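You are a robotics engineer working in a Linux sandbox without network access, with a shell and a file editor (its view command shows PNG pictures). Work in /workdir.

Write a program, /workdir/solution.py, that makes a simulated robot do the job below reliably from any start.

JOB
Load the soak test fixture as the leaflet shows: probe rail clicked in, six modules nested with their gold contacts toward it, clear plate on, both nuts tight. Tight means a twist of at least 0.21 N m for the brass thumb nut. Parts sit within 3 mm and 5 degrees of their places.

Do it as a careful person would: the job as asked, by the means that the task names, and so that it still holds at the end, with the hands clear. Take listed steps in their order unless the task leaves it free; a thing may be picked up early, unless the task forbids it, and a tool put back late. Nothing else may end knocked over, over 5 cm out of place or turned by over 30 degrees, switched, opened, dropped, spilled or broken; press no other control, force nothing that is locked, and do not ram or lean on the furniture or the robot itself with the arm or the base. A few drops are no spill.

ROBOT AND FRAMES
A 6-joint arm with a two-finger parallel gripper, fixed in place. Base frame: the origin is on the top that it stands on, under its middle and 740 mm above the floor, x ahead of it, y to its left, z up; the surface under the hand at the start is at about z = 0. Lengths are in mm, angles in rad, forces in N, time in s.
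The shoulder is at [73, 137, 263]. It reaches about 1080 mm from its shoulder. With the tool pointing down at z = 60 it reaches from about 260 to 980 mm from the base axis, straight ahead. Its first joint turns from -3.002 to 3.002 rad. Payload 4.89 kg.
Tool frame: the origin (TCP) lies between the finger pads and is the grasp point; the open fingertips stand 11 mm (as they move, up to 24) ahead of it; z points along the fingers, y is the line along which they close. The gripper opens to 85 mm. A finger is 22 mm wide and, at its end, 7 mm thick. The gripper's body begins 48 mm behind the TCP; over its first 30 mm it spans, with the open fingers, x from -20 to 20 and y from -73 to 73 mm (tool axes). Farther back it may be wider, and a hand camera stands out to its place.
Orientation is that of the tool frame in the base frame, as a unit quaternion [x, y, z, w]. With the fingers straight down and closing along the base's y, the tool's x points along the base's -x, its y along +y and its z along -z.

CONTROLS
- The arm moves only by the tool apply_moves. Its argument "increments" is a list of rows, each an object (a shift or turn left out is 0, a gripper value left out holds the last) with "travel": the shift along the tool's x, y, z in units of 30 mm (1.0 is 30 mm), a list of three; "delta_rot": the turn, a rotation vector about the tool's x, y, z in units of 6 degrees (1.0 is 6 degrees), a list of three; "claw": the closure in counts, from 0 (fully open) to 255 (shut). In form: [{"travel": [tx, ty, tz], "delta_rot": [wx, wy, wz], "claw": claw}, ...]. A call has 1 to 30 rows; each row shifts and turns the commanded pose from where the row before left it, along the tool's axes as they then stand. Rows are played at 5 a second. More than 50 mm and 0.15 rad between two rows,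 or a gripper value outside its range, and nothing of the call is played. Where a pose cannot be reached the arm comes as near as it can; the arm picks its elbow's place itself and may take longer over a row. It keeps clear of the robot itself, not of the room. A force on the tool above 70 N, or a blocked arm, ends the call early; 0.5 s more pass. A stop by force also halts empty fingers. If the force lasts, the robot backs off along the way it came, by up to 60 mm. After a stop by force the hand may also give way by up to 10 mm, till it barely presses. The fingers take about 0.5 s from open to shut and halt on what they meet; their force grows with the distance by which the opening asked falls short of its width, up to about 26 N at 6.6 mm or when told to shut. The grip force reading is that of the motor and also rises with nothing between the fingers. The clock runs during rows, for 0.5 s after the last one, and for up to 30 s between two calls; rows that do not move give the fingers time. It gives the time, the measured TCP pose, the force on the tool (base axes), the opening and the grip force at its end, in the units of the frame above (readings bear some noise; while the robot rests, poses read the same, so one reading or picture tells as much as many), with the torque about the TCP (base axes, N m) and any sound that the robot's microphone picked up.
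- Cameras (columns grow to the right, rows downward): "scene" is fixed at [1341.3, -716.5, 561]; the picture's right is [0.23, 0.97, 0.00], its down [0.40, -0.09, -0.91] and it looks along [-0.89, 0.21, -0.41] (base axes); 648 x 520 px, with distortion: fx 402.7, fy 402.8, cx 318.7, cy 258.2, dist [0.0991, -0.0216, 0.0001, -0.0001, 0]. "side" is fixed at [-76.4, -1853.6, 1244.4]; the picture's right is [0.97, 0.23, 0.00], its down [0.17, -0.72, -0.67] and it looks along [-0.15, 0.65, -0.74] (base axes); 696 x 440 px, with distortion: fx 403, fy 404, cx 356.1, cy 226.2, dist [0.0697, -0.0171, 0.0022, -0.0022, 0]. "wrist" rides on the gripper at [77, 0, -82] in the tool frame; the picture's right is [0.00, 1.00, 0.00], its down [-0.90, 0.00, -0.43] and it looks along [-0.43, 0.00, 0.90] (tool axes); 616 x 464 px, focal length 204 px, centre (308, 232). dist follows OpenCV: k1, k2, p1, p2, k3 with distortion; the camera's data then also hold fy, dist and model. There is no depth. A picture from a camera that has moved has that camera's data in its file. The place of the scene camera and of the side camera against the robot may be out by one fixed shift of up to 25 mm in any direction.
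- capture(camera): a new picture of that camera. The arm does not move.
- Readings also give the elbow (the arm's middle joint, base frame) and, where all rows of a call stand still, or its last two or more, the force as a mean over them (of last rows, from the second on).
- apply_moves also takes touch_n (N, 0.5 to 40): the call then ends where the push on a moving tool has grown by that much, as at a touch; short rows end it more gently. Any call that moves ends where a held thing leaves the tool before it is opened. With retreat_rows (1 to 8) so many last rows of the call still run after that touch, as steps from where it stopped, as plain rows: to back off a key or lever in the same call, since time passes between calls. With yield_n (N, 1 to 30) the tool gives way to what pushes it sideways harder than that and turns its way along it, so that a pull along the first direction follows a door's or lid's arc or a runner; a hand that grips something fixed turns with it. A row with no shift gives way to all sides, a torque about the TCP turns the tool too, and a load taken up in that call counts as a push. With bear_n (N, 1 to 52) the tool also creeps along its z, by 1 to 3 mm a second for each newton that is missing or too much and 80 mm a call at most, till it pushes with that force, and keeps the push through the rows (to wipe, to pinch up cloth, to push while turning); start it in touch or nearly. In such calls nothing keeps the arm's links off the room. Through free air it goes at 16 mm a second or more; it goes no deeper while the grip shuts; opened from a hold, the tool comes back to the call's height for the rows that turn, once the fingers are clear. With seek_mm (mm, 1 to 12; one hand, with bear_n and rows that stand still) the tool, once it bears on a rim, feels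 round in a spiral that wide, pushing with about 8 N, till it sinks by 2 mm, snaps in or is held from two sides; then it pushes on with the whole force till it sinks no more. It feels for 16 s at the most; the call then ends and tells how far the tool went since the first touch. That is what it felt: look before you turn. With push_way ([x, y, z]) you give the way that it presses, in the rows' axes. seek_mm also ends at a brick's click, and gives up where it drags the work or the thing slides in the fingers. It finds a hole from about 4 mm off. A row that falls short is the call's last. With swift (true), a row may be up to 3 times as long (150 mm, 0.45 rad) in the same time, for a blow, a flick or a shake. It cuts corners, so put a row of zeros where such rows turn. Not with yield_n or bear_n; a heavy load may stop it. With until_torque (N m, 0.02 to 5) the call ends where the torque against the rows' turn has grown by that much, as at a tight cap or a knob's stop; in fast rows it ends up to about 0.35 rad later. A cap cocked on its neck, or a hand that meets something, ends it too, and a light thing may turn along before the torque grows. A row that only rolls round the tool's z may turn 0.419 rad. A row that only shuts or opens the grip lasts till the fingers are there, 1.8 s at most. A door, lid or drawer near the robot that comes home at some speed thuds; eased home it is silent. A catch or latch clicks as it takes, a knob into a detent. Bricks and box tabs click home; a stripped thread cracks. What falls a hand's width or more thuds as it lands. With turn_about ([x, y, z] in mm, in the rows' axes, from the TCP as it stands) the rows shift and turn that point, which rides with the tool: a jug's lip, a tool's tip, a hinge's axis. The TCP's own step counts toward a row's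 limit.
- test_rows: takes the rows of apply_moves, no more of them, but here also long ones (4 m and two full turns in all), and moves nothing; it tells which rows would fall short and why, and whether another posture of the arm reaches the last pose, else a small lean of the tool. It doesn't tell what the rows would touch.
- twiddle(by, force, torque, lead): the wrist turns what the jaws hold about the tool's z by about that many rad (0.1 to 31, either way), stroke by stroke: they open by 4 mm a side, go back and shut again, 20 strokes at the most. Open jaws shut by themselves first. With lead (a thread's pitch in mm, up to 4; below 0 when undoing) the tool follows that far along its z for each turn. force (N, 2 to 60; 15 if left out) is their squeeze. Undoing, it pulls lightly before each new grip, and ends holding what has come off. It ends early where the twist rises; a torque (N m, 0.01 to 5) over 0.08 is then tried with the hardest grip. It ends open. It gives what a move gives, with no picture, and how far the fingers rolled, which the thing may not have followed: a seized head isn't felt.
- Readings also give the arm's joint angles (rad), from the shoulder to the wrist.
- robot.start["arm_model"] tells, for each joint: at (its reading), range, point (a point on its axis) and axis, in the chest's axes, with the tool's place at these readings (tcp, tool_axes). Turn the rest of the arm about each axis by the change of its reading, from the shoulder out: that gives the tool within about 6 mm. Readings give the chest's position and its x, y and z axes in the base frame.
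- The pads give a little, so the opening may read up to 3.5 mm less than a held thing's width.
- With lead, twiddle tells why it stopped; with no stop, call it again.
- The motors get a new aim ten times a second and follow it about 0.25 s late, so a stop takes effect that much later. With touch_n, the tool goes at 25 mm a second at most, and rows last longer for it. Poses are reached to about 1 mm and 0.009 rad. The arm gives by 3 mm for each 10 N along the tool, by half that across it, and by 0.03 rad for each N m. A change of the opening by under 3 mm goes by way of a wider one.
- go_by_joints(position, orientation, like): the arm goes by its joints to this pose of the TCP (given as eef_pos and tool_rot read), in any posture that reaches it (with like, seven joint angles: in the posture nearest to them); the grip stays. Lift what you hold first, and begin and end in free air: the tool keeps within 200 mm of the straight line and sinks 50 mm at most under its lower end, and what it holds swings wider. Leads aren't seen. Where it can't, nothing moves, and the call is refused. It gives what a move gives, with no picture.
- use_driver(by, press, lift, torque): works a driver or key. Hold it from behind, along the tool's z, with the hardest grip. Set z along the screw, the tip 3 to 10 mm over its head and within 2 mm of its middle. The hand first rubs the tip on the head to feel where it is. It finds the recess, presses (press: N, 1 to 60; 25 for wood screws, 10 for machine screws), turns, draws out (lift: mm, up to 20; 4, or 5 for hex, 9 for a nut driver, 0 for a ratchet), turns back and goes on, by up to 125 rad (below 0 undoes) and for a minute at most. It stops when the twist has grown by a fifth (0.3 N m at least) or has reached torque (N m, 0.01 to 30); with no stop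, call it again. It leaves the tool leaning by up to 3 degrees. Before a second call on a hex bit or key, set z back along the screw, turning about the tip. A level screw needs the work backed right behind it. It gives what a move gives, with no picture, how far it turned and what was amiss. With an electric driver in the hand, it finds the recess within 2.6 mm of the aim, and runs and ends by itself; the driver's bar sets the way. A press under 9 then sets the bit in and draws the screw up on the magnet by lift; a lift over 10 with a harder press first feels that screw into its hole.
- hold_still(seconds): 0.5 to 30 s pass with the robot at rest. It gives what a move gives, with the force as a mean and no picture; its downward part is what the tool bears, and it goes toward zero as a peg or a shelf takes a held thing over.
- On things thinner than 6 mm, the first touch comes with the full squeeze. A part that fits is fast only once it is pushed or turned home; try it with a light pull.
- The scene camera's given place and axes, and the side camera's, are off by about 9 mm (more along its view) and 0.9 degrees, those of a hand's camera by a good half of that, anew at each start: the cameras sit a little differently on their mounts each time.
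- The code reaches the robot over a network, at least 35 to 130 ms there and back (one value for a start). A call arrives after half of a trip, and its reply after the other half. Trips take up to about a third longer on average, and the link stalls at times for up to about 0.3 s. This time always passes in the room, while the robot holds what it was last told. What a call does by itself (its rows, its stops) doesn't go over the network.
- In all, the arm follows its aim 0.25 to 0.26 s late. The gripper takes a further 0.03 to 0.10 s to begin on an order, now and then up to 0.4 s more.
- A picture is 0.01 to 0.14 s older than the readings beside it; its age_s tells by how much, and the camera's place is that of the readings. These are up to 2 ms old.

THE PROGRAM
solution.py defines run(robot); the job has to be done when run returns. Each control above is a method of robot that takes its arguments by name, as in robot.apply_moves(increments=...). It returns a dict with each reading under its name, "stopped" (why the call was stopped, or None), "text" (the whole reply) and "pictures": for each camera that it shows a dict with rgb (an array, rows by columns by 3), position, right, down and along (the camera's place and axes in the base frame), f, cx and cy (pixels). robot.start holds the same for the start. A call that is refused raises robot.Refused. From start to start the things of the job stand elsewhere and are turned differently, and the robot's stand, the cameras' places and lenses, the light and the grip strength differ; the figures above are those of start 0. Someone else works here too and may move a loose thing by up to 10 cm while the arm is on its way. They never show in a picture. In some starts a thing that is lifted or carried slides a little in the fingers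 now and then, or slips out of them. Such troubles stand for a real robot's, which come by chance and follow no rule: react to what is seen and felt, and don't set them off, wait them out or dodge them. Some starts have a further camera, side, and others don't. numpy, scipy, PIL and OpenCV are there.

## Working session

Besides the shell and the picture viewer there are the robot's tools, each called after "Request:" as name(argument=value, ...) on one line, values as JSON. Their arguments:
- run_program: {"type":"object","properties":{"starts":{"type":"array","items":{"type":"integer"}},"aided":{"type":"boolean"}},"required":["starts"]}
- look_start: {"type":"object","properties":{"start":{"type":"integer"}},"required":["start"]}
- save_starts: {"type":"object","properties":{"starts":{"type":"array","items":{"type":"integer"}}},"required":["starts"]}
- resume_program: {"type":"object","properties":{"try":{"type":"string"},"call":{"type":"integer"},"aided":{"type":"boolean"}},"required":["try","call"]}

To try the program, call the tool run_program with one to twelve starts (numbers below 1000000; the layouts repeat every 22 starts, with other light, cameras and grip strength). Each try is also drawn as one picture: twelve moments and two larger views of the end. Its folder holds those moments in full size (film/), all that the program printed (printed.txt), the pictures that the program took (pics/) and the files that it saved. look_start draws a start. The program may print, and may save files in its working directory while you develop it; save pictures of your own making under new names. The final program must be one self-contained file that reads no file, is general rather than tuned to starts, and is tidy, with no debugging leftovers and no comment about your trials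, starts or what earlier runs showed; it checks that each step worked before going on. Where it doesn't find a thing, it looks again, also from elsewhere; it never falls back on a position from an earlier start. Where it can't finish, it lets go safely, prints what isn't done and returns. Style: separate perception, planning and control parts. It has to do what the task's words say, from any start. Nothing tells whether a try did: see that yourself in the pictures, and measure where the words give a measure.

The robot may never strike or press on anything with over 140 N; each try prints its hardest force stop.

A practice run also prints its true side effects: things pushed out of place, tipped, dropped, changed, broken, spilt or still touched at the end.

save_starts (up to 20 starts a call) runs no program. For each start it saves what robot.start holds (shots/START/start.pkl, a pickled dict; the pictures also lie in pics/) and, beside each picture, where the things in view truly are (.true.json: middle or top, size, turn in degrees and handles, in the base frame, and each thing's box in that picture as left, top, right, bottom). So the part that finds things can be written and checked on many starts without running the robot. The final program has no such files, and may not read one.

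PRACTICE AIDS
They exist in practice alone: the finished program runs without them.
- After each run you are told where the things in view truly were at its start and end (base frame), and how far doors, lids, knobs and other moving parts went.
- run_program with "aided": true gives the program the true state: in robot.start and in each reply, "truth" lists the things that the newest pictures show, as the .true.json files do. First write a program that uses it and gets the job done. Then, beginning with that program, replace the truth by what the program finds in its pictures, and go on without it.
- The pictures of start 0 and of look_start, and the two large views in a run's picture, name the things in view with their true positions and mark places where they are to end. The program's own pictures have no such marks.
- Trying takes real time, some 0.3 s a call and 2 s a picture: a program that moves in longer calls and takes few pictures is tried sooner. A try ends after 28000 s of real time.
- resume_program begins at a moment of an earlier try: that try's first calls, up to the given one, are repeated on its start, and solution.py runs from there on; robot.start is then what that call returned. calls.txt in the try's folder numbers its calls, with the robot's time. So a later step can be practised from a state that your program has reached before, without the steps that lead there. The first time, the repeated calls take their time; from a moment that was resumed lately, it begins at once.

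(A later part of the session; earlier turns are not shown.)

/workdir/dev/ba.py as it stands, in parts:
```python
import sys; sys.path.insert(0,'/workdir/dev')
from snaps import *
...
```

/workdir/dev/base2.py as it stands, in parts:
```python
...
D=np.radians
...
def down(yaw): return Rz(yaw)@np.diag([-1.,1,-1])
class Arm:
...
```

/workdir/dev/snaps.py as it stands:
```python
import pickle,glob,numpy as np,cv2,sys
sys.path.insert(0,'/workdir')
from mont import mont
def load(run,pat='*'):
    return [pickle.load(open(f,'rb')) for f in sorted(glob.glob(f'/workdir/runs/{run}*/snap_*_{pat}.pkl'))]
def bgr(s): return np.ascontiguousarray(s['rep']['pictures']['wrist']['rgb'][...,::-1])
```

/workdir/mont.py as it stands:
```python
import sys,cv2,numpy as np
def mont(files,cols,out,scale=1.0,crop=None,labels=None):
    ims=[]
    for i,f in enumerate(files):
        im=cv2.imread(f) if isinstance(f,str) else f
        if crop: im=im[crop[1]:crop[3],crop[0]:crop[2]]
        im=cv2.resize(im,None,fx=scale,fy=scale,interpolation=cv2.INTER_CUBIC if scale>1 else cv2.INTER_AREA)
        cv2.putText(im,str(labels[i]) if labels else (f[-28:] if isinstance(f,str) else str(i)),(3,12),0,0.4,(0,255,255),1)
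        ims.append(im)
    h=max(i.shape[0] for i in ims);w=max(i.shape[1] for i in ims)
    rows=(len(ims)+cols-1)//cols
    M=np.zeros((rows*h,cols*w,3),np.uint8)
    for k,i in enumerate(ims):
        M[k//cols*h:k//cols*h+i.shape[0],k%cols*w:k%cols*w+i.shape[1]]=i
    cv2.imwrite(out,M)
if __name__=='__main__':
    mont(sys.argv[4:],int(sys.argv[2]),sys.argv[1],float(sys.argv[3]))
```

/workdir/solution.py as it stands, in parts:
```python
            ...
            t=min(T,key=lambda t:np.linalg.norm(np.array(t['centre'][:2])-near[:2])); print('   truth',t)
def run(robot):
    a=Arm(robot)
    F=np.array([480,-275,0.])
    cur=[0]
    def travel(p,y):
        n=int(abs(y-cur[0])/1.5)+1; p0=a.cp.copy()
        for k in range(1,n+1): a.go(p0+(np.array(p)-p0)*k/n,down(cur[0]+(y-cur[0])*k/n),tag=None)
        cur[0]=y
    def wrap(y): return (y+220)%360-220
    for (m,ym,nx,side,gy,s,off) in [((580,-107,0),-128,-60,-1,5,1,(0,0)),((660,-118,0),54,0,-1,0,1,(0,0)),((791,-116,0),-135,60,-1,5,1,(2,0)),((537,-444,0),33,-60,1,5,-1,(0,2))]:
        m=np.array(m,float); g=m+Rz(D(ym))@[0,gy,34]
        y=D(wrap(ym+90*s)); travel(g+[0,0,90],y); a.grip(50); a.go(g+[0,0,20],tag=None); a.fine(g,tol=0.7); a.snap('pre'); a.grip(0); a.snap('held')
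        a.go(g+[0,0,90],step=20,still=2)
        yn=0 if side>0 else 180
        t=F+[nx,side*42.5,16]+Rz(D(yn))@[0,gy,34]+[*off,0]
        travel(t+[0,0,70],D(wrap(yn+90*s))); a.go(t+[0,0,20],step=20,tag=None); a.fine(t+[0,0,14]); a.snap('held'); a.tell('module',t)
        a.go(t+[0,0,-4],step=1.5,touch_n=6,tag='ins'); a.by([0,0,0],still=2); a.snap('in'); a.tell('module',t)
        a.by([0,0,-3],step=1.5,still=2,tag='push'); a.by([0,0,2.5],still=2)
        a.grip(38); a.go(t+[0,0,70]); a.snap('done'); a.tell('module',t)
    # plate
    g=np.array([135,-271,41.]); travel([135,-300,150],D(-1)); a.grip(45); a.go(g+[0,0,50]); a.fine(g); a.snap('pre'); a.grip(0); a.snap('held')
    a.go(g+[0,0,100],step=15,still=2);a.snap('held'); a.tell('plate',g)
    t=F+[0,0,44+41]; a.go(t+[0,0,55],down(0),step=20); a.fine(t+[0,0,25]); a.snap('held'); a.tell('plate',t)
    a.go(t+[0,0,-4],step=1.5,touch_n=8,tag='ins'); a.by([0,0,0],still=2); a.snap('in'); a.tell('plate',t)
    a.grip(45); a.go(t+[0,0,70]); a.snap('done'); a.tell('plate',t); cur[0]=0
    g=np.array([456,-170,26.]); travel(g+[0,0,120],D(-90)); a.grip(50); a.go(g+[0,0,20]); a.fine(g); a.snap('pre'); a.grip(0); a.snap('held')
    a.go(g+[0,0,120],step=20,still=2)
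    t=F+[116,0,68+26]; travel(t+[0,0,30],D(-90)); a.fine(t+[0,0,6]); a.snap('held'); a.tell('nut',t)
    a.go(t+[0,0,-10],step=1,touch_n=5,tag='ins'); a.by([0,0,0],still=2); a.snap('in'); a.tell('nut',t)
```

View /workdir/tmp/a.png

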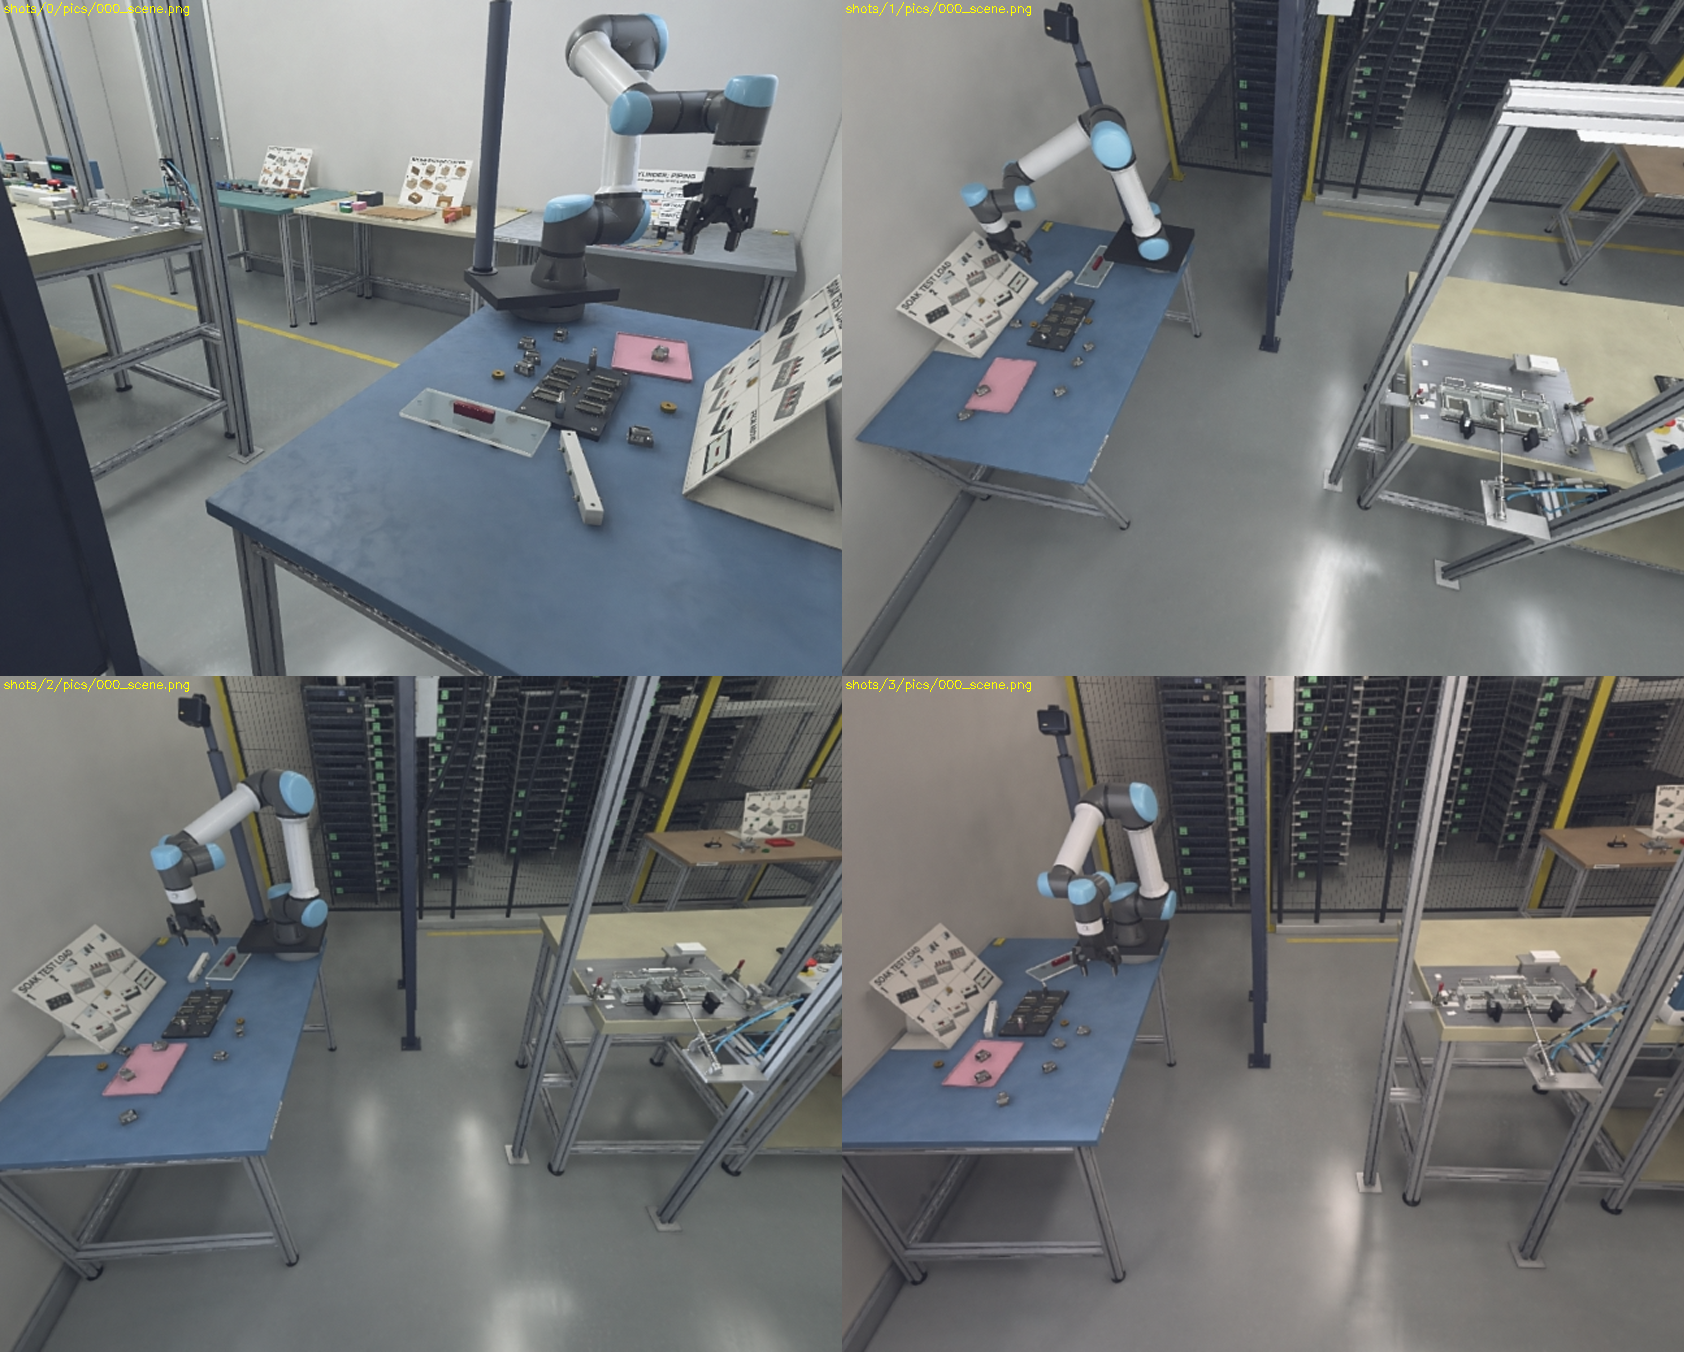

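```bash
cd /workdir; cat > dev/lay.py <<'E'
import json,glob,numpy as np
def things(k):
    out=[]
    for f in sorted(glob.glob(f'/workdir/shots/{k}/pics/*.true.json')):
        d=json.load(open(f)); L=d if isinstance(d,list) else d.get('things',d)
        for t in L:
            if not any(t['name']==u['name'] and np.allclose(t.get('centre',t.get('top')),u.get('centre',u.get('top')),atol=2) for u in out): out.append(t)
    return out
if __name__=='__main__':
    print(json.load(open('/workdir/shots/1/pics/000_wrist.true.json')))
    for k in range(22):
        T=things(k); s=f'{k:2d} '
        for key,n in (('plate','P'),('rail','R'),('nut','N'),('module','M'),('tray','T'),('leaflet','L')):
            for t in T:
                if key in t['name']:
                    c=t['centre']; s+=f" {n}({c[0]:.0f},{c[1]:.0f},{t.get('yaw',0):.0f})" if n!='N' else f" N({c[0]:.0f},{c[1]:.0f})"
        print(s)
E
python dev/lay.py | cut -c1-600
```

```text
{'time_s': 0.0, 'things': [{'name': 'silver sensor module', 'centre': [844.0, -385.0, 18.0], 'size': [32.0, 40.0, 28.0], 'yaw': -128.0, 'tilt': 0, 'foot_top_z': [4.0, 32.0], 'box': [300, 341, 317, 360]}, {'name': 'silver sensor module', 'centre': [660.0, -118.0, 14.0], 'size': [32.0, 40.0, 28.0], 'yaw': 54.0, 'tilt': 0, 'foot_top_z': [0.0, 28.0], 'box': [420, 284, 441, 306]}, {'name': 'silver sensor module', 'centre': [791.0, -116.0, 14.0], 'size': [32.0, 40.0, 28.0], 'yaw': -135.0, 'tilt': 0, 'foot_top_z': [0.0, 28.0]}, {'name': 'silver sensor module', 'centre': [580.0, -107.0, 14.0], 'size':
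 0  P(540,-413,-133) R(729,-303,-18) N(381,-299) N(578,-29) M(373,105,35) M(247,-170,-39) M(659,-144,148) M(212,-62,-136) M(325,-192,152) M(370,-232,-59) T(356,94,-36) L(715,43,-44)
 1  P(135,-271,179) R(307,-394,-14) N(456,-170) N(520,-377) M(844,-385,-128) M(660,-118,54) M(791,-116,-135) M(580,-107,-128) M(941,-386,-140) M(537,-444,33) L(505,-583,180)
 2  P(130,-267,175) R(169,-387,-177) N(541,-109) N(755,-470) M(686,-440,-23) M(602,-94,-66) M(964,-290,40) M(726,-120,-3) M(801,-372,144) M(673,-331,-179) T(765,-330,-180)
 3  P(128,-295,-39) R(528,-414,19) N(774,-474) N(549,-147) M(841,-303,-137) M(936,-202,115) M(792,-115,-143) M(598,-63,175) M(670,-126,145) M(740,-348,-114)
 4  P(154,-495,-79) R(455,-408,-20) N(432,-163) N(778,-123) M(778,-217,38) M(677,-394,111) M(543,-122,137) M(847,-190,-109) M(823,-393,50) M(619,-159,179)
 5  P(182,-291,-178) R(133,-486,57) N(412,-110) N(712,-102) M(825,-455,57) M(547,-99,-124) M(742,-470,93) M(758,-165,-119) M(936,-222,115) M(561,-421,-170) L(480,-579,-180)
 6  P(171,-265,179) R(270,-404,7) N(674,-196) N(505,-129) M(785,-274,4) M(841,-374,110) M(706,-285,140) M(822,-127,-55) M(589,-405,-33) M(586,-112,-83)
 7  P(227,240,-164) R(186,-99,-97) N(588,-25) N(776,257) M(781,12,126) M(922,-38,68) M(673,188,-69) M(757,-114,119) M(563,346,83) M(758,185,114)
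 8  P(144,-291,180) R(118,-437,11) N(574,-416) N(607,-115) M(493,-422,161) M(861,-495,-66) M(424,-135,-18) M(922,-357,-44) M(954,-163,167) M(388,-403,137) L(462,-578,-177)
 9  P(246,-239,100) R(287,-434,178) N(558,-84) N(576,-420) M(810,-178,173) M(817,-344,-120) M(808,-266,177) M(684,-12,-28) M(726,-270,89) M(776,-497,11) L(480,-579,-180)
10  P(167,-253,179) R(220,-376,-177) N(441,-115) N(930,-341) M(873,-138,-1) M(595,-96,54) M(671,-200,-4) M(805,-72,111) M(588,-401,-29) M(817,-276,-14)
11  P(149,-258,-176) R(222,-381,12) N(413,-415) N(493,-150) M(742,-506,-80) M(901,-157,71) M(794,-358,-118) M(537,-56,18) M(801,-159,-48) M(534,-412,-53) L(481,-573,-177)
12  P(285,-169,-95) R(178,-461,-113) N(352,-389) N(788,-197) M(723,-217,22) M(615,-398,-139) M(433,-138,-168) M(886,-122,36) M(581,-91,41) M(442,-408,121) T(765,-330,-180) L(540,-572,179)
13  P(163,-292,178) R(415,-400,7) N(588,-391) N(626,-83) M(822,-327,-177) M(612,-153,101) M(440,-139,156) M(698,-335,-23) M(954,-287,18) M(709,-202,-123) L(544,-559,-177)
14  P(150,-338,86) R(367,-120,-153) N(531,-80) N(724,-143) M(928,-403,-171) M(583,-436,-24) M(473,-426,117) M(663,-223,123) M(794,-436,-52) M(770,-306,-32) L(484,-580,179)
15  P(282,-39,-121) R(462,-126,52) N(592,336) N(638,373) M(926,413,119) M(703,189,-20) M(651,66,26) M(754,293,-167) M(705,100,-164) M(455,265,33)
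16  P(169,-305,-158) R(295,-448,-179) N(662,-33) N(712,-88) M(714,-436,137) M(512,-26,151) M(360,-376,-69) M(584,-404,-153) M(831,-360,132) M(466,-435,-85)
17  P(286,248,-113) R(311,-6,168) N(538,-13) N(713,290) M(832,221,-44) M(638,87,-6) M(873,-60,-40) M(754,219,-2) M(602,-18,-39) M(456,258,-29) T(765,70,180)
18  P(169,-261,173) R(189,-404,179) N(753,-191) N(481,-113) M(723,-366,-162) M(777,-448,79) M(359,-413,45) M(851,-483,159) M(826,-154,170) M(468,-419,160)
19  P(330,34,167) R(213,-90,127) N(283,-286) N(549,-215) M(407,-566,179) M(767,-575,133) M(607,-175,163) M(322,-335,-58) M(635,-250,40) M(701,-357,112) L(151,-412,136)
20  P(309,-188,-142) R(576,-1,-122) N(315,174) N(536,277) M(891,174,-7) M(812,305,110) M(798,169,-14) M(674,107,63) M(604,449,-24) M(526,376,70) L(728,-99,-136)
21  P(81,-287,178) R(109,-392,-178) N(443,-143) N(499,-118) M(558,-343,-169) M(832,-201,-3) M(656,-442,2) M(469,-407,-123) M(649,-116,-57) M(341,-433,-18) L(380,-579,180)
```

```bash
cd /workdir; cat > dev/kin.py <<'E'
import numpy as np
from scipy.spatial.transform import Rotation as Rot
class Kin:
    def __init__(s,start):
        m=start['arm_model']; C=np.array(start['chest axes'],float).T; o=np.array(start['chest position'],float)
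        s.idx=[i for i,a in enumerate(m['axis']) if np.linalg.norm(a)>.5]
        s.q0=np.array(m['at'])[s.idx]; s.lim=np.array(m['range'])[s.idx]
        s.pt=np.array(m['point'])[s.idx]@C.T+o; ax=np.array(m['axis'])[s.idx]@C.T; s.ax=ax/np.linalg.norm(ax,axis=1)[:,None]
        s.p0=C@m['tcp']+o; u,_,v=np.linalg.svd(C@np.array(m['tool_axes']).T); s.R0=u@v
    def fk(s,q):
        R=np.eye(3);t=np.zeros(3);P=[];A=[]
        for i in range(6):
            p=R@s.pt[i]+t;a=R@s.ax[i];P.append(p);A.append(a)
            Q=Rot.from_rotvec(a*(q[i]-s.q0[i])).as_matrix(); R=Q@R; t=Q@(t-p)+p
        return R@s.p0+t,R@s.R0,np.array(P),np.array(A)
    def ik(s,p,R,q,n=60):
        q=np.array(q,float)
        for _ in range(n):
            pp,RR,P,A=s.fk(q)
            e=np.r_[p-pp,300*Rot.from_matrix(R@RR.T).as_rotvec()]
            if np.linalg.norm(e)<.05: break
            J=np.r_[np.cross(A,pp-P).T,300*A.T]
            d=np.linalg.solve(J.T@J+25*np.eye(6),J.T@e); q+=d*min(1,.3/abs(d).max())
        return q,np.linalg.norm(e)
E
cat > /tmp/gen.py <<'E'
import sys; sys.path.insert(0,'/workdir/dev')
from lay import things
L=[]
for k in range(22):
    for t in things(k):
        if 'plate' in t['name'] or 'rail' in t['name']:
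            c=t['centre']
            if ((c[0]-60)**2+c[1]**2)**.5<420: L.append((k,'P' if 'plate' in t['name'] else 'R',c[0],c[1],t['yaw']))
src=open('/workdir/dev/base2.py').read()+open('/workdir/dev/kin.py').read()+f'\nL={L}\n'+'''
def run(robot):
    a=Arm(robot); K=Kin(robot.start); q0=np.array(robot.start['joint angles'])[K.idx]
    def rows(ps):
        out=[];cp,cR=a.cp,a.cR
        for p,R in ps:
            out.append({'travel':(cR.T@(p-cp)/30).tolist(),'delta_rot':(Rot.from_matrix(cR.T@R).as_rotvec()/D(6)).tolist()}); cp,cR=p,R
        return out
    for k,n,x,y,yaw in L:
        for f in (0,180):
            az=np.arctan2(y,x-60)-0.45
            ya=(D(yaw+f)-az+np.pi)%(2*np.pi)-np.pi+az
            p=np.array([x,y,41.]); R=down(ya)
            mid=np.array([60+450*np.cos(az+.45),450*np.sin(az+.45),250])
            rep=robot.test_rows(increments=rows([(mid,down(ya/2)),(mid,R),(p+[0,0,150],R),(p,R)]))
            q,e=K.ik(p,R,[az,0,2,2,1.57,az-ya])
            print(k,n,x,y,yaw,round(np.degrees(ya)),'r',round(np.hypot(x-60,y)),q.round(2),round(e,1),rep['text'].replace('\\n',' ')[:330])
'''
open('/workdir/solution.py','w').write(src)
print(len(L))
E
python /tmp/gen.py
```

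```text
28
```

Request:
run_program(starts=[1])

```text
start 1: the program ran to its end; ended at 5 s after 56 calls; force stops 0; side effects: none; picture: runs/012_start1/film.png
truly, at the start (base frame, mm): silver sensor module middle [844.0, -385.0, 18.0], turned -128.0 degrees; silver sensor module middle [660.0, -118.0, 14.0], turned 54.0 degrees; silver sensor module middle [791.0, -116.0, 14.0], turned -135.0 degrees; silver sensor module middle [580.0, -107.0, 14.0], turned -128.0 degrees; silver sensor module middle [941.0, -386.0, 14.0], turned -140.0 degrees; silver sensor module middle [537.0, -444.0, 14.0], turned 33.0 degrees; clear hold-down plate middle [135.0, -271.0, 19.0], turned 179.0 degrees; white probe rail middle [307.0, -394.0, 13.0], turned -14.0 degrees; brass thumb nut middle [456.0, -170.0, 7.0], turned 27.0 degrees; brass thumb nut middle [520.0, -377.0, 7.0], turned 117.0 degrees; leaflet middle [505.0, -583.0, 133.0], turned 180.0 degrees
truly, at the end (base frame, mm): silver sensor module middle [844.0, -385.0, 18.0], turned -128.0 degrees; silver sensor module middle [660.0, -118.0, 14.0], turned 54.0 degrees; silver sensor module middle [791.0, -116.0, 14.0], turned -135.0 degrees; silver sensor module middle [580.0, -107.0, 14.0], turned -128.0 degrees; silver sensor module middle [941.0, -386.0, 14.0], turned -140.0 degrees; silver sensor module middle [537.0, -444.0, 14.0], turned 33.0 degrees; clear hold-down plate middle [135.0, -271.0, 19.0], turned 179.0 degrees; white probe rail middle [307.0, -394.0, 13.0], turned -14.0 degrees; brass thumb nut middle [456.0, -170.0, 7.0], turned 27.0 degrees; brass thumb nut middle [520.0, -377.0, 7.0], turned 117.0 degrees; leaflet middle [505.0, -583.0, 133.0], turned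 180.0 degrees
 and 0.0 rad; another posture of the arm reaches the last pose)
18 P 169.0 -261.0 173.0 -187 r 283 [-1.67  0.27  2.78  3.05  1.57  1.59] 0.0 every row is in reach
18 P 169.0 -261.0 173.0 -7 r 283 [-1.67  0.27  2.78  3.05  1.57 -1.55] 0.0 every row is in reach
19 P 330.0 34.0 167.0 -193 r 272 [-0.39  0.26  2.81  3.07  1.57  2.98] 0.0 would fall short: row 2, 3, 4 (row 2: joint 6 at its end (1 is at the shoulder); short by 1.0 mm and 0.122 rad; no clear posture reaches the last pose from here; it does with the tool turned by [0.14, -0.227, 0.0] rad about the base axes)
19 P 330.0 34.0 167.0 -13 r 272 [-0.39  0.26  2.81  3.07  1.57 -0.16] 0.0 would fall short: row 4 (row 4: the arm would meet the robot's body; short by 38.0 mm and 0.0 rad; no clear posture reaches the last pose from here; it does with the tool turned by [-0.262, 0.052, 0.0] rad about the base axes)
19 R 213.0 -90.0 127.0 -233 r 178 [-1.36  0.73  3.13  3.86  1.58  2.71] 4.9 would fall short: row 2, 3, 4 (row 2: joint 6 at its end (1 is at the shoulder); short by 2.0 mm and 0.157 rad; no clear posture reaches the last pose from here; it does with the tool turned by [-0.157, 0.209, 0.0] rad about the base axes)
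19 R 213.0 -90.0 127.0 -53 r 178 [-1.36  0.76  3.14  3.89  1.58 -0.43] 4.7 would fall short: row 3, 4 (row 3: the arm would meet the robot's body; short by 40.0 mm and 0.0 rad; no clear posture reaches the last pose from here; it does with the tool turned by [0.035, 0.262, 0.0] rad about the base axes)
20 P 309.0 -188.0 -142.0 -142 r 312 [-1.09  0.29  2.7   2.99  1.57  1.39] 0.0 every row is in reach
20 P 309.0 -188.0 -142.0 38 r 312 [-1.09  0.29  2.7   2.99  1.57 -1.75] 0.0 every row is in reach
21 P 81.0 -287.0 178.0 -182 r 288 [-1.98  0.27  2.77  3.04  1.57  1.19] 0.0 would fall short: row 3, 4 (row 3: the arm would meet the robot's body; short by 108.0 mm and 0.0 rad; no clear posture reaches the last pose from here; it does with the tool turned by [0.192, 0.175, 0.0] rad about the base axes)
21 P 81.0 -287.0 178.0 -2 r 288 [-1.98  0.27  2.77  3.04  1.57 -1.95] 0.0 would fall short: row 3, 4 (row 3: the arm would meet the robot's body; short by 107.0 mm and 0.0 rad; no clear posture reaches the last pose from here; it does with the tool turned by [0.192, 0.175, 0.0] rad about the base axes)
21 R 109.0 -392.0 -178.0 -178 r 395 [-1.79  0.38  2.47  2.85  1.57  1.31] 0.0 every row is in reach
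21 R 109.0 -392.0 -178.0 2 r 395 [-1.79  0.38  2.47  2.85  1.57 -1.83] 0.0 every row is in reach
```

```bash
cd /workdir; sed -e 's/would fall short: //; s/(1 is at the shoulder)//; s/no clear posture reaches the last pose from here/NOPOST/; s/it does with the tool turned by/LEAN/; s/rad about the base axes//; s/the arm would meet the robot.s body/BODY/;s/another posture of the arm reaches the last pose/OTHERPOST/' runs/012_start1/printed.txt
```

```text
1 P 135.0 -271.0 179.0 -181 r 281 [-1.8   0.27  2.79  3.05  1.57  1.36] 0.0 row 4 (row 4: BODY; short by 64.0 mm and 0.0 rad; NOPOST; LEAN [0.524, -0.017, 0.0] )
1 P 135.0 -271.0 179.0 -1 r 281 [-1.8   0.27  2.79  3.05  1.57 -1.78] 0.0 row 4 (row 4: BODY; short by 65.0 mm and 0.0 rad; NOPOST; LEAN [0.524, -0.017, 0.0] )
2 P 130.0 -267.0 175.0 -185 r 276 [-1.82  0.26  2.8   3.06  1.57  1.41] 0.0 row 4 (row 4: BODY; short by 68.0 mm and 0.0 rad; NOPOST; LEAN [0.524, -0.052, 0.0] )
2 P 130.0 -267.0 175.0 -5 r 276 [-1.82  0.26  2.8   3.06  1.57 -1.73] 0.0 row 4 (row 4: BODY; short by 69.0 mm and 0.0 rad; NOPOST; LEAN [0.524, -0.052, 0.0] )
2 R 169.0 -387.0 -177.0 -177 r 402 [-1.64  0.39  2.45  2.84  1.57  1.45] 0.0 every row is in reach
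2 R 169.0 -387.0 -177.0 3 r 402 [-1.64  0.39  2.45  2.84  1.57 -1.69] 0.0 every row is in reach
3 P 128.0 -295.0 -39.0 -39 r 303 [-1.8   0.28  2.72  3.01  1.57 -1.12] 0.0 every row is in reach
3 P 128.0 -295.0 -39.0 -219 r 303 [-1.8   0.28  2.72  3.01  1.57  2.02] 0.0 every row is in reach
5 P 182.0 -291.0 -178.0 -178 r 316 [-1.61  0.29  2.69  2.98  1.57  1.49] 0.0 every row is in reach
5 P 182.0 -291.0 -178.0 2 r 316 [-1.61  0.29  2.69  2.98  1.57 -1.65] 0.0 every row is in reach
6 P 171.0 -265.0 179.0 -181 r 287 [-1.66  0.27  2.77  3.04  1.57  1.5 ] 0.0 every row is in reach
6 P 171.0 -265.0 179.0 -1 r 287 [-1.66  0.27  2.77  3.04  1.57 -1.64] 0.0 every row is in reach
7 P 227.0 240.0 -164.0 196 r 292 [ 0.49  0.27  2.75  3.03  1.57 -2.93] 0.0 every row is in reach
7 P 227.0 240.0 -164.0 16 r 292 [0.49 0.27 2.75 3.03 1.57 0.21] 0.0 every row is in reach
7 R 186.0 -99.0 -97.0 -97 r 160 [-1.73 -0.84  3.15  2.31  1.56 -0.04] 5.6 row 3, 4 (row 3: BODY; short by 59.0 mm and 0.0 rad; NOPOST)
7 R 186.0 -99.0 -97.0 83 r 160 [-1.73 -0.86  3.14  2.28  1.56 -3.18] 5.5 row 3, 4 (row 3: BODY; short by 39.0 mm and 0.0 rad; NOPOST)
8 P 144.0 -291.0 180.0 -180 r 303 [-1.75  0.28  2.72  3.01  1.57  1.39] 0.0 every row is in reach
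8 P 144.0 -291.0 180.0 0 r 303 [-1.75  0.28  2.72  3.01  1.57 -1.75] 0.0 every row is in reach
9 P 246.0 -239.0 100.0 100 r 303 [-1.37  0.28  2.72  3.01  1.57 -3.11] 0.0 row 3, 4 (row 3: joint 6 at its end ; short by 29.0 mm and 0.0 rad; OTHERPOST)
9 P 246.0 -239.0 100.0 -80 r 303 [-1.37  0.28  2.72  3.01  1.57  0.03] 0.0 every row is in reach
10 P 167.0 -253.0 179.0 -181 r 275 [-1.68  0.26  2.8   3.06  1.57  1.48] 0.0 row 4 (row 4: BODY; short by 22.0 mm and 0.0 rad; NOPOST; LEAN [0.262, 0.0, 0.0] )
10 P 167.0 -253.0 179.0 -1 r 275 [-1.68  0.26  2.8   3.06  1.57 -1.66] 0.0 row 4 (row 4: BODY; short by 22.0 mm and 0.0 rad; NOPOST; LEAN [0.0, 0.262, 0.0] )
10 R 220.0 -376.0 -177.0 -177 r 409 [-1.5   0.4   2.43  2.82  1.57  1.59] 0.0 every row is in reach
10 R 220.0 -376.0 -177.0 3 r 409 [-1.5   0.4   2.43  2.82  1.57 -1.56] 0.0 every row is in reach
11 P 149.0 -258.0 -176.0 -176 r 273 [-1.75  0.26  2.81  3.07  1.57  1.32] 0.0 row 4 (row 4: BODY; short by 75.0 mm and 0.0 rad; NOPOST)
11 P 149.0 -258.0 -176.0 4 r 273 [-1.75  0.26  2.81  3.07  1.57 -1.82] 0.0 row 4 (row 4: BODY; short by 75.0 mm and 0.0 rad; NOPOST)
11 R 222.0 -381.0 12.0 12 r 414 [-1.5   0.4   2.41  2.82  1.57 -1.71] 0.0 every row is in reach
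11 R 222.0 -381.0 12.0 -168 r 414 [-1.5   0.4   2.41  2.82  1.57  1.43] 0.0 every row is in reach
12 P 285.0 -169.0 -95.0 -95 r 281 [-1.14  0.27  2.78  3.05  1.57  0.52] 0.0 every row is in reach
12 P 285.0 -169.0 -95.0 85 r 281 [-1.14  0.27  2.79  3.05  1.57 -2.62] 0.0 row 4 (row 4: BODY; short by 9.0 mm and 0.0 rad; OTHERPOST)
13 P 163.0 -292.0 178.0 -182 r 310 [-1.68  0.29  2.7   2.99  1.57  1.5 ] 0.0 every row is in reach
13 P 163.0 -292.0 178.0 -2 r 310 [-1.68  0.29  2.7   2.99  1.57 -1.64] 0.0 every row is in reach
14 P 150.0 -338.0 86.0 -274 r 350 [-1.7   0.33  2.59  2.92  1.57  3.08] 0.0 row 2, 3, 4 (row 2: joint 6 at its end ; short by 1.0 mm and 0.105 rad; OTHERPOST)
14 P 150.0 -338.0 86.0 -94 r 350 [-1.7   0.33  2.59  2.92  1.57 -0.06] 0.0 every row is in reach
14 R 367.0 -120.0 -153.0 -153 r 330 [-0.79  0.31  2.65  2.96  1.57  1.88] 0.0 every row is in reach
14 R 367.0 -120.0 -153.0 27 r 330 [-0.79  0.31  2.65  2.96  1.57 -1.26] 0.0 every row is in reach
15 P 282.0 -39.0 -121.0 -121 r 225 [-0.81  0.26  2.95  3.21  1.57  1.3 ] 0.0 row 4 (row 4: BODY; short by 110.0 mm and 0.0 rad; OTHERPOST)
15 P 282.0 -39.0 -121.0 59 r 225 [-0.81  0.26  2.95  3.21  1.57 -1.84] 0.0 row 4 (row 4: BODY; short by 111.0 mm and 0.0 rad; OTHERPOST)
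16 P 169.0 -305.0 -158.0 -158 r 324 [-1.66  0.3   2.66  2.97  1.57  1.1 ] 0.0 every row is in reach
16 P 169.0 -305.0 -158.0 22 r 324 [-1.65  0.3   2.66  2.97  1.57 -2.04] 0.0 every row is in reach
17 P 286.0 248.0 -113.0 -113 r 336 [0.42 0.31 2.63 2.95 1.57 2.39] 0.0 every row is in reach
17 P 286.0 248.0 -113.0 67 r 336 [ 0.42  0.31  2.63  2.95  1.57 -0.75] 0.0 every row is in reach
17 R 311.0 -6.0 168.0 -192 r 251 [-0.59  0.25  2.87  3.12  1.57  2.76] 0.0 row 4 (row 4: BODY; short by 83.0 mm and 0.0 rad; OTHERPOST)
17 R 311.0 -6.0 168.0 -12 r 251 [-0.59  0.25  2.87  3.12  1.57 -0.38] 0.0 row 4 (row 4: BODY; short by 82.0 mm and 0.0 rad; OTHERPOST)
18 P 169.0 -261.0 173.0 -187 r 283 [-1.67  0.27  2.78  3.05  1.57  1.59] 0.0 every row is in reach
18 P 169.0 -261.0 173.0 -7 r 283 [-1.67  0.27  2.78  3.05  1.57 -1.55] 0.0 every row is in reach
19 P 330.0 34.0 167.0 -193 r 272 [-0.39  0.26  2.81  3.07  1.57  2.98] 0.0 row 2, 3, 4 (row 2: joint 6 at its end ; short by 1.0 mm and 0.122 rad; NOPOST; LEAN [0.14, -0.227, 0.0] )
19 P 330.0 34.0 167.0 -13 r 272 [-0.39  0.26  2.81  3.07  1.57 -0.16] 0.0 row 4 (row 4: BODY; short by 38.0 mm and 0.0 rad; NOPOST; LEAN [-0.262, 0.052, 0.0] )
19 R 213.0 -90.0 127.0 -233 r 178 [-1.36  0.73  3.13  3.86  1.58  2.71] 4.9 row 2, 3, 4 (row 2: joint 6 at its end ; short by 2.0 mm and 0.157 rad; NOPOST; LEAN [-0.157, 0.209, 0.0] )
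19 R 213.0 -90.0 127.0 -53 r 178 [-1.36  0.76  3.14  3.89  1.58 -0.43] 4.7 row 3, 4 (row 3: BODY; short by 40.0 mm and 0.0 rad; NOPOST; LEAN [0.035, 0.262, 0.0] )
20 P 309.0 -188.0 -142.0 -142 r 312 [-1.09  0.29  2.7   2.99  1.57  1.39] 0.0 every row is in reach
20 P 309.0 -188.0 -142.0 38 r 312 [-1.09  0.29  2.7   2.99  1.57 -1.75] 0.0 every row is in reach
21 P 81.0 -287.0 178.0 -182 r 288 [-1.98  0.27  2.77  3.04  1.57  1.19] 0.0 row 3, 4 (row 3: BODY; short by 108.0 mm and 0.0 rad; NOPOST; LEAN [0.192, 0.175, 0.0] )
21 P 81.0 -287.0 178.0 -2 r 288 [-1.98  0.27  2.77  3.04  1.57 -1.95] 0.0 row 3, 4 (row 3: BODY; short by 107.0 mm and 0.0 rad; NOPOST; LEAN [0.192, 0.175, 0.0] )
21 R 109.0 -392.0 -178.0 -178 r 395 [-1.79  0.38  2.47  2.85  1.57  1.31] 0.0 every row is in reach
21 R 109.0 -392.0 -178.0 2 r 395 [-1.79  0.38  2.47  2.85  1.57 -1.83] 0.0 every row is in reach
```

```bash
cd /workdir; python - <<'E'
import pickle,numpy as np
for k in range(22):
    s=pickle.load(open(f'shots/{k}/start.pkl','rb'))
    w=s['pictures']['wrist']; print(k,{a:(b if a!='rgb' else b.shape) for a,b in w.items() if a not in('position','right','down','along')}, np.round(np.array(w['position'])-s['eef_pos'],1), s['eef_pos'], list(s['pictures']))
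E
cat dev/ba.py; python - <<'E'
import sys; sys.path.insert(0,'/workdir/dev')
from snaps import *
S=load('011'); print(len(S))
import glob; F=sorted(glob.glob('/workdir/runs/011*/snap_*.pkl'))
idx=[0,1,2,3,4,9,12,14,20,26,27,28]
mont([bgr(S[i]) for i in idx],3,'/workdir/tmp/a.png',1,labels=[F[i][-16:] for i in idx])
E
```

```text
0 {'f': 204.3, 'cx': 308.0, 'cy': 232.0, 'age_s': 0.018, 'rgb': (464, 616, 3)} [-76.9  -0.6  81.7] [449.8, 96.9, 287.2] ['scene', 'wrist', 'side']
1 {'f': 204.3, 'cx': 308.0, 'cy': 232.0, 'age_s': 0.109, 'rgb': (464, 616, 3)} [-76.3  -0.8  81.6] [415.0, -378.2, 278.6] ['scene', 'wrist', 'side']
2 {'f': 204.3, 'cx': 308.0, 'cy': 232.0, 'age_s': 0.09, 'rgb': (464, 616, 3)} [-77.5   0.9  81.9] [498.3, -170.7, 313.4] ['scene', 'wrist', 'side']
3 {'f': 204.3, 'cx': 308.0, 'cy': 232.0, 'age_s': 0.024, 'rgb': (464, 616, 3)} [-76.1  -0.4  81.9] [625.7, 49.1, 268.1] ['scene', 'wrist', 'side']
4 {'f': 204.3, 'cx': 308.0, 'cy': 232.0, 'age_s': 0.036, 'rgb': (464, 616, 3)} [-76.6  -0.9  81.8] [506.5, 84.4, 311.0] ['scene', 'wrist', 'side']
5 {'f': 204.3, 'cx': 308.0, 'cy': 232.0, 'age_s': 0.047, 'rgb': (464, 616, 3)} [-76.9   0.9  82. ] [395.8, -235.7, 284.9] ['scene', 'wrist', 'side']
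6 {'f': 204.3, 'cx': 308.0, 'cy': 232.0, 'age_s': 0.041, 'rgb': (464, 616, 3)} [-77.2   1.   81.9] [584.2, 93.3, 264.9] ['scene', 'wrist', 'side']
7 {'f': 204.3, 'cx': 308.0, 'cy': 232.0, 'age_s': 0.049, 'rgb': (464, 616, 3)} [-76.6  -0.7  81.6] [519.5, 249.8, 354.1] ['scene', 'wrist', 'side']
8 {'f': 204.3, 'cx': 308.0, 'cy': 232.0, 'age_s': 0.049, 'rgb': (464, 616, 3)} [-77.9  -0.3  81.8] [208.9, -577.5, 289.5] ['scene', 'wrist', 'side']
9 {'f': 204.3, 'cx': 308.0, 'cy': 232.0, 'age_s': 0.049, 'rgb': (464, 616, 3)} [-76.4  -0.6  81.6] [380.7, -372.7, 294.3] ['scene', 'wrist', 'side']
10 {'f': 204.3, 'cx': 308.0, 'cy': 232.0, 'age_s': 0.04, 'rgb': (464, 616, 3)} [-77.4  -0.6  81.8] [476.5, 101.7, 270.2] ['scene', 'wrist', 'side']
11 {'f': 204.3, 'cx': 308.0, 'cy': 232.0, 'age_s': 0.118, 'rgb': (464, 616, 3)} [-77.8  -0.4  82. ] [400.0, -213.0, 302.8] ['scene', 'wrist', 'side']
12 {'f': 204.3, 'cx': 308.0, 'cy': 232.0, 'age_s': 0.036, 'rgb': (464, 616, 3)} [-77.1  -0.5  81.7] [450.9, -200.9, 296.8] ['scene', 'wrist', 'side']
13 {'f': 204.3, 'cx': 308.0, 'cy': 232.0, 'age_s': 0.044, 'rgb': (464, 616, 3)} [-76.7  -0.5  81.5] [282.4, -576.3, 280.9] ['scene', 'wrist', 'side']
14 {'f': 204.3, 'cx': 308.0, 'cy': 232.0, 'age_s': 0.03, 'rgb': (464, 616, 3)} [-78.5  -0.6  80.9] [195.2, -423.4, 315.8] ['scene', 'wrist', 'side']
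15 {'f': 204.3, 'cx': 308.0, 'cy': 232.0, 'age_s': 0.039, 'rgb': (464, 616, 3)} [-77.7   0.2  81.6] [417.3, 391.9, 277.4] ['scene', 'wrist', 'side']
16 {'f': 204.3, 'cx': 308.0, 'cy': 232.0, 'age_s': 0.117, 'rgb': (464, 616, 3)} [-77.5   0.6  81.8] [449.7, 130.8, 334.1] ['scene', 'wrist', 'side']
17 {'f': 204.3, 'cx': 308.0, 'cy': 232.0, 'age_s': 0.023, 'rgb': (464, 616, 3)} [-77.9   0.   82. ] [615.8, 216.4, 353.0] ['scene', 'wrist', 'side']
18 {'f': 204.3, 'cx': 308.0, 'cy': 232.0, 'age_s': 0.038, 'rgb': (464, 616, 3)} [-76.3  -0.7  81.7] [448.9, -92.7, 349.0] ['scene', 'wrist', 'side']
19 {'f': 204.3, 'cx': 308.0, 'cy': 232.0, 'age_s': 0.048, 'rgb': (464, 616, 3)} [-76.    0.4  82.1] [223.0, -399.6, 308.2] ['scene', 'wrist', 'side']
20 {'f': 204.3, 'cx': 308.0, 'cy': 232.0, 'age_s': 0.083, 'rgb': (464, 616, 3)} [-77.6   0.   81.8] [449.5, -139.4, 286.9] ['scene', 'wrist', 'side']
21 {'f': 204.3, 'cx': 308.0, 'cy': 232.0, 'age_s': 0.05, 'rgb': (464, 616, 3)} [-77.1   0.7  81.5] [255.7, -452.9, 294.1] ['scene', 'wrist', 'side']
import sys; sys.path.insert(0,'/workdir/dev')
from snaps import *
from geo import *
from base import CAM_P,CAM_R
from scipy.optimize import least_squares
np.set_printoptions(suppress=True,linewidth=200,precision=3)
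S=load('006','cal')+load('007','fixtop')
mode=sys.argv[1]
pics=[]
for s in S:
    p=dict(s['rep']['pictures']['wrist'])
    if mode=='eef':
        Rc=np.array([p['right'],p['down'],p['along']]).T@CAM_R.T
        p['position']=np.array(s['arm']['eef_pos'])+Rc@CAM_P
    pics.append(p)
V=[View(p) for p in pics]
# cal7, x,y,yaw,h,L,W, bx,by,bz, pitch,pz
x=np.r_[np.zeros(7),481,-275,0.01,14,138.5,77,130,67,17,8,14.5]
def model(x):
    R=Rz(x[9]);o=np.array([x[7],x[8],0]);h,L,W=x[10:13]
    a=np.linspace(-0.95,0.95,30);b=np.linspace(-0.9,0.9,16)
    P=np.r_[[(L*t,s*W,h) for s in(1,-1) for t in a],[(s*L,W*t,h) for s in(1,-1) for t in b]]
    N=np.r_[[(0,s,0) for s in(1,-1) for t in a],[(s,0,0) for s in(1,-1) for t in b]]
    B=np.array([(i*x[13],j*x[14],x[15]) for i in(1,-1) for j in(1,-1)]+[((k-2.5)*x[16],0,x[17]) for k in range(6)])
    return P@R.T+o,N@R.T,B@R.T+o
for it,rng in enumerate([8,4,2,2]):
    P,N,B=model(x);obs=[]
    for v in V:
        v.set(x[:7]); img=v.rgb[...,2].astype(float)
        uv,n,g=edge_find(v,img,P,N,rng)
        u0=v.proj(P)
        ok=(g>12)&(((v.c-P)*N).sum(1)<0)&(u0[:,1]<265)
        bo=[]
        for k,b in enumerate(B):
            u=v.proj(b)
            if not(15<u[0]<600 and 15<u[1]<265) or (k>=4 and it<1): continue
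            r=(7 if it else 10) if k<4 else 4
            o=v.ortho(b,Rz(x[9])[:,0],Rz(x[9])[:,1],(-r,r),(-r,r),0.25).astype(float)
            w=o.mean(2) if k<4 else o[...,0]-o[...,2]
            bg=np.median(np.r_[w[0],w[-1],w[:,0],w[:,-1]]); w=np.clip(w-bg-8,0,25)
            if w.sum()<100: continue
            yy,xx=np.mgrid[:w.shape[0],:w.shape[1]]
            c=np.array([(w*xx).sum()/w.sum()*.25-r,r-(w*yy).sum()/w.sum()*.25,0])
            bo.append((k,v.proj(b+Rz(x[9])@c)))
        obs.append((ok,uv,n,bo))
    def res(x,split=False):
        P,N,B=model(x);r=[];rb=[]
        for v,(ok,uv,n,bo) in zip(V,obs):
            v.set(x[:7]); r.append(((v.proj(P)-uv)*n).sum(1)[ok])
            rb.append(np.concatenate([v.proj(B[k])-u for k,u in bo]) if bo else np.zeros(0))
        if split: return r,rb
        return np.r_[np.concatenate(r),np.concatenate(rb),(x[10]-14)*10]
    x=least_squares(res,x,loss='cauchy',f_scale=0.4,x_scale='jac').x
    r,rb=res(x,True)
    print(x[:3],np.degrees(x[3:6]),x[6:], np.median(abs(np.concatenate(r))),np.median(abs(np.concatenate(rb))))
print([round(np.median(abs(a)),2) for a in r]); print([round(np.median(abs(a)),2) for a in rb])
np.save('/workdir/tmp/cal1.npy',x)
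30
```

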